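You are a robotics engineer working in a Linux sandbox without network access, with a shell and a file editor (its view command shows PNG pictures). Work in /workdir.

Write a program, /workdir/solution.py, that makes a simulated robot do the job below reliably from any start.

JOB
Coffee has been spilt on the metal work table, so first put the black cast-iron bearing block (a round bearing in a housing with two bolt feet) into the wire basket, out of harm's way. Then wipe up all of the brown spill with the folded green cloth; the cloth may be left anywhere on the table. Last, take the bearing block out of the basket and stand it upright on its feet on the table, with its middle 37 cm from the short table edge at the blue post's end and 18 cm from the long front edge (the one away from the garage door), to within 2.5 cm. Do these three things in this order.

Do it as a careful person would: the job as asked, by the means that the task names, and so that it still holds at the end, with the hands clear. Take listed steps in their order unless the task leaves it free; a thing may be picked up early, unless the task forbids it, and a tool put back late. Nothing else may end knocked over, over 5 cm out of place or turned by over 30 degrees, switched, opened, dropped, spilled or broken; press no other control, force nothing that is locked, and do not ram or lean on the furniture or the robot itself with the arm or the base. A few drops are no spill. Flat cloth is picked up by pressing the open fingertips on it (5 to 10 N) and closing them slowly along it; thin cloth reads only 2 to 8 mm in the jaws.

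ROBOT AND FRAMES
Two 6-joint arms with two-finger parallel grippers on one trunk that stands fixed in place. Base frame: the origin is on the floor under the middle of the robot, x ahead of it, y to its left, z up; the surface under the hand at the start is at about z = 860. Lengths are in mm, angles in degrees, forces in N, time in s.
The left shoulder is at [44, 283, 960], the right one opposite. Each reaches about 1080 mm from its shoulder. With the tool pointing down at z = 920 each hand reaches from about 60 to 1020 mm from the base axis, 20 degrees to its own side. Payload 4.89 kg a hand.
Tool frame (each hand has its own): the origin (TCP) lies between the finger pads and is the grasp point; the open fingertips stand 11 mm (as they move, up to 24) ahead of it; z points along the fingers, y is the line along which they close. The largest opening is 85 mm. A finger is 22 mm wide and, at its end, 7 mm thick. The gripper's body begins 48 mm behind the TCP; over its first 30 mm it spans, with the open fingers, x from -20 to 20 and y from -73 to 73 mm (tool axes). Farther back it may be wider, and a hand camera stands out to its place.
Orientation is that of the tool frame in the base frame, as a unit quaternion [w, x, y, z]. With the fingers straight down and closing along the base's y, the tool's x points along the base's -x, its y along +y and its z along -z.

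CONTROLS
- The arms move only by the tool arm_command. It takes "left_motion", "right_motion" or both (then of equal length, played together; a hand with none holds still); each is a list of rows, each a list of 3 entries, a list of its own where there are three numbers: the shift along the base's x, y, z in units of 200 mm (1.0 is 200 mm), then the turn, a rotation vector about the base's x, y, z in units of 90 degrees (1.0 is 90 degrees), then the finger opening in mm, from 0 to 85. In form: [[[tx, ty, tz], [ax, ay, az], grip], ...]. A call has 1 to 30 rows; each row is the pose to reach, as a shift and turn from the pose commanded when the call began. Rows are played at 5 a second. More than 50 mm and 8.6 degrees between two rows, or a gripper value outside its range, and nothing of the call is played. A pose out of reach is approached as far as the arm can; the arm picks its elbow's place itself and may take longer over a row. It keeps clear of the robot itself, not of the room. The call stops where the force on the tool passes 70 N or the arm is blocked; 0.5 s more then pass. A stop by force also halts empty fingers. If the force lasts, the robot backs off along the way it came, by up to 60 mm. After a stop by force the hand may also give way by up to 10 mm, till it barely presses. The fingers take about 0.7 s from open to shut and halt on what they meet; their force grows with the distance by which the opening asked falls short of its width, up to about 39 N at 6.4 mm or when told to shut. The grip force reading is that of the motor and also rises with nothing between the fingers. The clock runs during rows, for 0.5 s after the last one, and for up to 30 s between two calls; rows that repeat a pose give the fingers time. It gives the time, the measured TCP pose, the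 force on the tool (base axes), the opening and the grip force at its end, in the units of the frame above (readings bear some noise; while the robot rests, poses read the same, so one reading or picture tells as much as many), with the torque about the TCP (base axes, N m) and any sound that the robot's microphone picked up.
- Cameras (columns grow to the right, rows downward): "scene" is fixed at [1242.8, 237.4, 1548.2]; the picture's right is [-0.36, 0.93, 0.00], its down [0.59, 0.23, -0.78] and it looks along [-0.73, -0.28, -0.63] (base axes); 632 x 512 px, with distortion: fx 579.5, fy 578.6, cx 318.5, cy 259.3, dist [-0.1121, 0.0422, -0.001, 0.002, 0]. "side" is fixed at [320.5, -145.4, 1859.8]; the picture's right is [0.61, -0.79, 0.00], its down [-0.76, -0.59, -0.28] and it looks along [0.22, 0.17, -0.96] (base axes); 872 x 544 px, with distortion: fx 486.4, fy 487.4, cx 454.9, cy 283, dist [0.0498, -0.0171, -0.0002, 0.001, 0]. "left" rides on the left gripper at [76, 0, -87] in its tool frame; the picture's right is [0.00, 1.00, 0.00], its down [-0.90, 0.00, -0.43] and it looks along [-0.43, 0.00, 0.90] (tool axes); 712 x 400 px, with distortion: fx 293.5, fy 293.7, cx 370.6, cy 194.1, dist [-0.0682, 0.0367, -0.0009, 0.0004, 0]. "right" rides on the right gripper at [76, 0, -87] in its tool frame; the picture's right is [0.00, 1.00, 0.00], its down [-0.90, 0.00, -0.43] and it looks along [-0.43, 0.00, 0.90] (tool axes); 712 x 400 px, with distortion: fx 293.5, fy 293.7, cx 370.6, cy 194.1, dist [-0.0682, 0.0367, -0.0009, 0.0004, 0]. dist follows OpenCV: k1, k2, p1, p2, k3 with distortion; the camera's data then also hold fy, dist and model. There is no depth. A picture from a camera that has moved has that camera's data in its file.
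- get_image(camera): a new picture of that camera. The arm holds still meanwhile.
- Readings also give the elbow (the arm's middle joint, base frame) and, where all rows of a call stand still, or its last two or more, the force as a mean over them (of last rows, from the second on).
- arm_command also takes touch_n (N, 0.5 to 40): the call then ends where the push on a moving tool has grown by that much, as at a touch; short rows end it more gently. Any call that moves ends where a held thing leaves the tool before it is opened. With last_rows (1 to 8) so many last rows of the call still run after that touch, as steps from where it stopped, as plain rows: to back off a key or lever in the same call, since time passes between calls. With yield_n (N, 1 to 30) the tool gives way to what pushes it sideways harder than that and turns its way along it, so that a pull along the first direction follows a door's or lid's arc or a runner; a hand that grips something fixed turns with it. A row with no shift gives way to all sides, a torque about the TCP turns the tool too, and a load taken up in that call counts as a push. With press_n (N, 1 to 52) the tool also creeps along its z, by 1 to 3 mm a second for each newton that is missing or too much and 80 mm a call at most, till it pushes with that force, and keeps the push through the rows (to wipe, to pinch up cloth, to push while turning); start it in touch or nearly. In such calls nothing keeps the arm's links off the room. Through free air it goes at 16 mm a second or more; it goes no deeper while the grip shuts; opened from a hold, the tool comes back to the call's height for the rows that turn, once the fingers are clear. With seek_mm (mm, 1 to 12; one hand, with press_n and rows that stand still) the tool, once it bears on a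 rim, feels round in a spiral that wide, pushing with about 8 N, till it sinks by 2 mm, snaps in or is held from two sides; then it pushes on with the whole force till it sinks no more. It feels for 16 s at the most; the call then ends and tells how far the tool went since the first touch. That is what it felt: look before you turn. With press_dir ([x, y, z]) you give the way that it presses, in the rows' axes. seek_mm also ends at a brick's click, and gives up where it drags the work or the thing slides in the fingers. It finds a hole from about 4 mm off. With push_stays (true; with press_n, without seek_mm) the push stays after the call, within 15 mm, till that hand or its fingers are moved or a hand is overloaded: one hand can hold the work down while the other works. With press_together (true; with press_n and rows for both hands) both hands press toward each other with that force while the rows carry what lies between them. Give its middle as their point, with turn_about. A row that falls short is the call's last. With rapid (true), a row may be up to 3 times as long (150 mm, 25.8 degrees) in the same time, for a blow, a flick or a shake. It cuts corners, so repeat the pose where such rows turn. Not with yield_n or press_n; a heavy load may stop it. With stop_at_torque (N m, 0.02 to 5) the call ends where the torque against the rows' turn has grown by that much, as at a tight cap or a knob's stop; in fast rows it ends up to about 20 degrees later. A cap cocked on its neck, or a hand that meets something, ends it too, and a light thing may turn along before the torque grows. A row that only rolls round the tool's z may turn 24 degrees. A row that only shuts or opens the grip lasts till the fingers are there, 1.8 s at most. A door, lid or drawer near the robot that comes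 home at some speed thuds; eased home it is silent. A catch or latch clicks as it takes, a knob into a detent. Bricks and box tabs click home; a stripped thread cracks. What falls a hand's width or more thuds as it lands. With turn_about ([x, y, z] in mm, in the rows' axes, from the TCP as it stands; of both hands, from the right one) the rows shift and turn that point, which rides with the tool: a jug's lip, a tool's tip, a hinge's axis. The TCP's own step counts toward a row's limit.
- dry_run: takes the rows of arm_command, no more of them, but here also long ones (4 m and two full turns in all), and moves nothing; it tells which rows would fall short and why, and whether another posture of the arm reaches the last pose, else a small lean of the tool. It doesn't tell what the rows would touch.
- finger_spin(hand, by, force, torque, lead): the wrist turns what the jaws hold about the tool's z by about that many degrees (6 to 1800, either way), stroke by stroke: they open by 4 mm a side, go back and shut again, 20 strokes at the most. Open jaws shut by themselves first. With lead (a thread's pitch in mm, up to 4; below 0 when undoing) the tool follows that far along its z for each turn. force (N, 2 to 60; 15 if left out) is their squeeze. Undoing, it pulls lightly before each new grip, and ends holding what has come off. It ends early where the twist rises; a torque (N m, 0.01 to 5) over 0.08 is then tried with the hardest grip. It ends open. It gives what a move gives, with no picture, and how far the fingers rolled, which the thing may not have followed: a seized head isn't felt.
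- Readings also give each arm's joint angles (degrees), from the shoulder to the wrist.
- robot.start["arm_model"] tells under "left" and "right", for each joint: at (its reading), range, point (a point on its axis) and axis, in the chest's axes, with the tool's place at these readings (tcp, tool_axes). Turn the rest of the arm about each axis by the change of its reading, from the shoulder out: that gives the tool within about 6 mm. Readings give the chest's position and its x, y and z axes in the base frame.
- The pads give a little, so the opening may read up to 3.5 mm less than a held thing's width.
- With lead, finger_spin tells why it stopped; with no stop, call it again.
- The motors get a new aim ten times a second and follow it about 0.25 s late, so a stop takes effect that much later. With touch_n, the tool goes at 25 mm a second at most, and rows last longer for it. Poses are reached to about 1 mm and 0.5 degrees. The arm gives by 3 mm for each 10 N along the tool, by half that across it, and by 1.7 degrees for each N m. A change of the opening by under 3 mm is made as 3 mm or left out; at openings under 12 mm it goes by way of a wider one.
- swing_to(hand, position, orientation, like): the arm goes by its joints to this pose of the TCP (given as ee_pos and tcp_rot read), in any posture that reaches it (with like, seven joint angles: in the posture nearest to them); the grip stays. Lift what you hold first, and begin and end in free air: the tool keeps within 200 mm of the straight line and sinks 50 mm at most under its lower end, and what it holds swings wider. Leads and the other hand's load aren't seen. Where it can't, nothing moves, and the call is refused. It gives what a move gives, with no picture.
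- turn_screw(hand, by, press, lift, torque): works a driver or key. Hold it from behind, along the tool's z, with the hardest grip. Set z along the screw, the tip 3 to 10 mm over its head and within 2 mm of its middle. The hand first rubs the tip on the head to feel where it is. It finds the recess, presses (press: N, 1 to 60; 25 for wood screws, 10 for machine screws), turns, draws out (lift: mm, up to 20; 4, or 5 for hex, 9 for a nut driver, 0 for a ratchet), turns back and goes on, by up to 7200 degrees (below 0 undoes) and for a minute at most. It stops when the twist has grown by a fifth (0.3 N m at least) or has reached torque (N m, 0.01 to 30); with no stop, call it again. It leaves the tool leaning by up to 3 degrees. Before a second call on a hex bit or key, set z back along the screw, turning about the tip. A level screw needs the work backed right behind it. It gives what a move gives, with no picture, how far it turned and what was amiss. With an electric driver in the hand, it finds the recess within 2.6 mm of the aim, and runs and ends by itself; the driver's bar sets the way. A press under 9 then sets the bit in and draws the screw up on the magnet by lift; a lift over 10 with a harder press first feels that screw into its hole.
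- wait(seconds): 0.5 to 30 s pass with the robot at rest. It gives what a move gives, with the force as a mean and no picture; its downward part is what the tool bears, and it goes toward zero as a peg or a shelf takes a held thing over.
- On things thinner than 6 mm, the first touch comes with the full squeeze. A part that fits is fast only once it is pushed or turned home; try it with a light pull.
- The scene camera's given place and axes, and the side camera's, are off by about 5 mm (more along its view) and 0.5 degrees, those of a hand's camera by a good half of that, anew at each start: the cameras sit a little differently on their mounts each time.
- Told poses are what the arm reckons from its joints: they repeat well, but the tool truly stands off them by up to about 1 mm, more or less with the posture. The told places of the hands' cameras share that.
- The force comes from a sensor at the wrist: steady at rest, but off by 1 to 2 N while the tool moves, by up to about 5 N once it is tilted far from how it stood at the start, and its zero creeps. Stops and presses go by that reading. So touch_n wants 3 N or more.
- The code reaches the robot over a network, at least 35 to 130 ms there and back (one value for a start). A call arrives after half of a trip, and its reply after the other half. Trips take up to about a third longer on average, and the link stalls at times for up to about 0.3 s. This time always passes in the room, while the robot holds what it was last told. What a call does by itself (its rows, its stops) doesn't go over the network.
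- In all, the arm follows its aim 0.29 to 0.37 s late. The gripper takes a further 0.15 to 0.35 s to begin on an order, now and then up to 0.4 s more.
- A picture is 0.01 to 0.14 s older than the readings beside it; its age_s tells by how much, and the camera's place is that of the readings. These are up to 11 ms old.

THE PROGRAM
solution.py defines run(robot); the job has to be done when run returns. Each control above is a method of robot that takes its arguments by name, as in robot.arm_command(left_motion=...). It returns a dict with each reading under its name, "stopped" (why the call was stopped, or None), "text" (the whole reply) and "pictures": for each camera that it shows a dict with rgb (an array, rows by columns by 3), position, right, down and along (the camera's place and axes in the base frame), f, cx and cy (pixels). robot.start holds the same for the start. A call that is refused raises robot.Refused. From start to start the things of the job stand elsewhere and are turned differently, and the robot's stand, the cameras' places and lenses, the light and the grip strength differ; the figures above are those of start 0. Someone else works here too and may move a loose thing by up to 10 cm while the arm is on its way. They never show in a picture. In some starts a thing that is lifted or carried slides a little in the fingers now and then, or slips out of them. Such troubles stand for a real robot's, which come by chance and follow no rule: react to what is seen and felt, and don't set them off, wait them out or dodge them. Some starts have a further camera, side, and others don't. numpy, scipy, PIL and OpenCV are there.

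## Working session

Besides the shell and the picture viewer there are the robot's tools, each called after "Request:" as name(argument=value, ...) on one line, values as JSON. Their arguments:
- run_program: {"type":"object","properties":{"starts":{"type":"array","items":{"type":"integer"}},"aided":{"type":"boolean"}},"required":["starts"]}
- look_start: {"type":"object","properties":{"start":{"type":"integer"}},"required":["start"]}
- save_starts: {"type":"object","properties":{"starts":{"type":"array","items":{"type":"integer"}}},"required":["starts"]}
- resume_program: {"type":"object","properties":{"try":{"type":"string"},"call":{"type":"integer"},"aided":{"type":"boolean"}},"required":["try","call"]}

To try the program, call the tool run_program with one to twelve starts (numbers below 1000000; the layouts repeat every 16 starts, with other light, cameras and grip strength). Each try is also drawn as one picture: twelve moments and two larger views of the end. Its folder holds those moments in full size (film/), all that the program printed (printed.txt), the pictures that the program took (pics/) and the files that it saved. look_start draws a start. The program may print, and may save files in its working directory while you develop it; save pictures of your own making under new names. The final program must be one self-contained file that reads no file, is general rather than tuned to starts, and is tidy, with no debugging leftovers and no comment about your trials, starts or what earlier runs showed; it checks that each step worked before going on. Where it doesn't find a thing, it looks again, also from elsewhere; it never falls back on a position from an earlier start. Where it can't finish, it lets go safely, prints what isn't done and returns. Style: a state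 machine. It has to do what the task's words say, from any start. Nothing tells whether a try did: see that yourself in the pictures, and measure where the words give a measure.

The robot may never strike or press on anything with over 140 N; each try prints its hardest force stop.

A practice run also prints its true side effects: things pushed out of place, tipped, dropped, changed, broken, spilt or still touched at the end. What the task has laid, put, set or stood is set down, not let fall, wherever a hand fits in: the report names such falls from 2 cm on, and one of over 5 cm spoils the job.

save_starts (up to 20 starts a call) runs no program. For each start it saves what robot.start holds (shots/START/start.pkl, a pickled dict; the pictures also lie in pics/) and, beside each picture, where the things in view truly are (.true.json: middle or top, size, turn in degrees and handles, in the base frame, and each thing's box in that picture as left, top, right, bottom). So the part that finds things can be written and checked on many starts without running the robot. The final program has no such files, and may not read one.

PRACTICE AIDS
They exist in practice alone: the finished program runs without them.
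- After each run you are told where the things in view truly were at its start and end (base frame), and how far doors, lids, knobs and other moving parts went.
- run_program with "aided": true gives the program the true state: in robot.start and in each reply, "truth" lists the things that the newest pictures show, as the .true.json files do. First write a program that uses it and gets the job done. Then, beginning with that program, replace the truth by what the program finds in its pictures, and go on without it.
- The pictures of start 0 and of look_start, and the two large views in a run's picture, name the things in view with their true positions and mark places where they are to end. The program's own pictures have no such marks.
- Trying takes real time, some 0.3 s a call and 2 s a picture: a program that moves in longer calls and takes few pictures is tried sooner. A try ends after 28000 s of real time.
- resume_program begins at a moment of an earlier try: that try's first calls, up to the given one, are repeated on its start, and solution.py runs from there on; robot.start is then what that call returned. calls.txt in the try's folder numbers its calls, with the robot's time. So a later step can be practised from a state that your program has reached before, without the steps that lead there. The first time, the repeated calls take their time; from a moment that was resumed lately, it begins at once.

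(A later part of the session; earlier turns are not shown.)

View /workdir/v_inbasket.png

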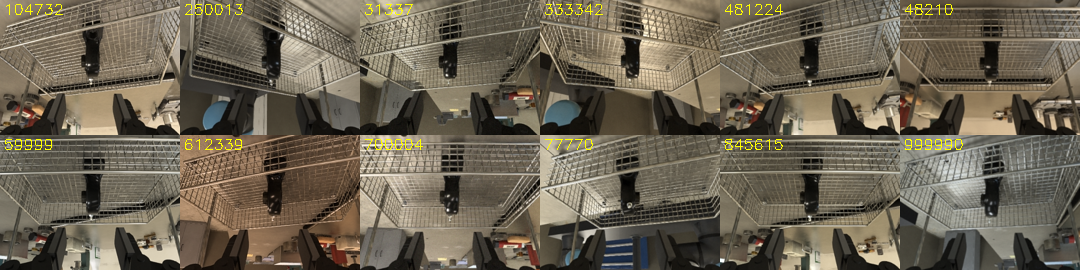

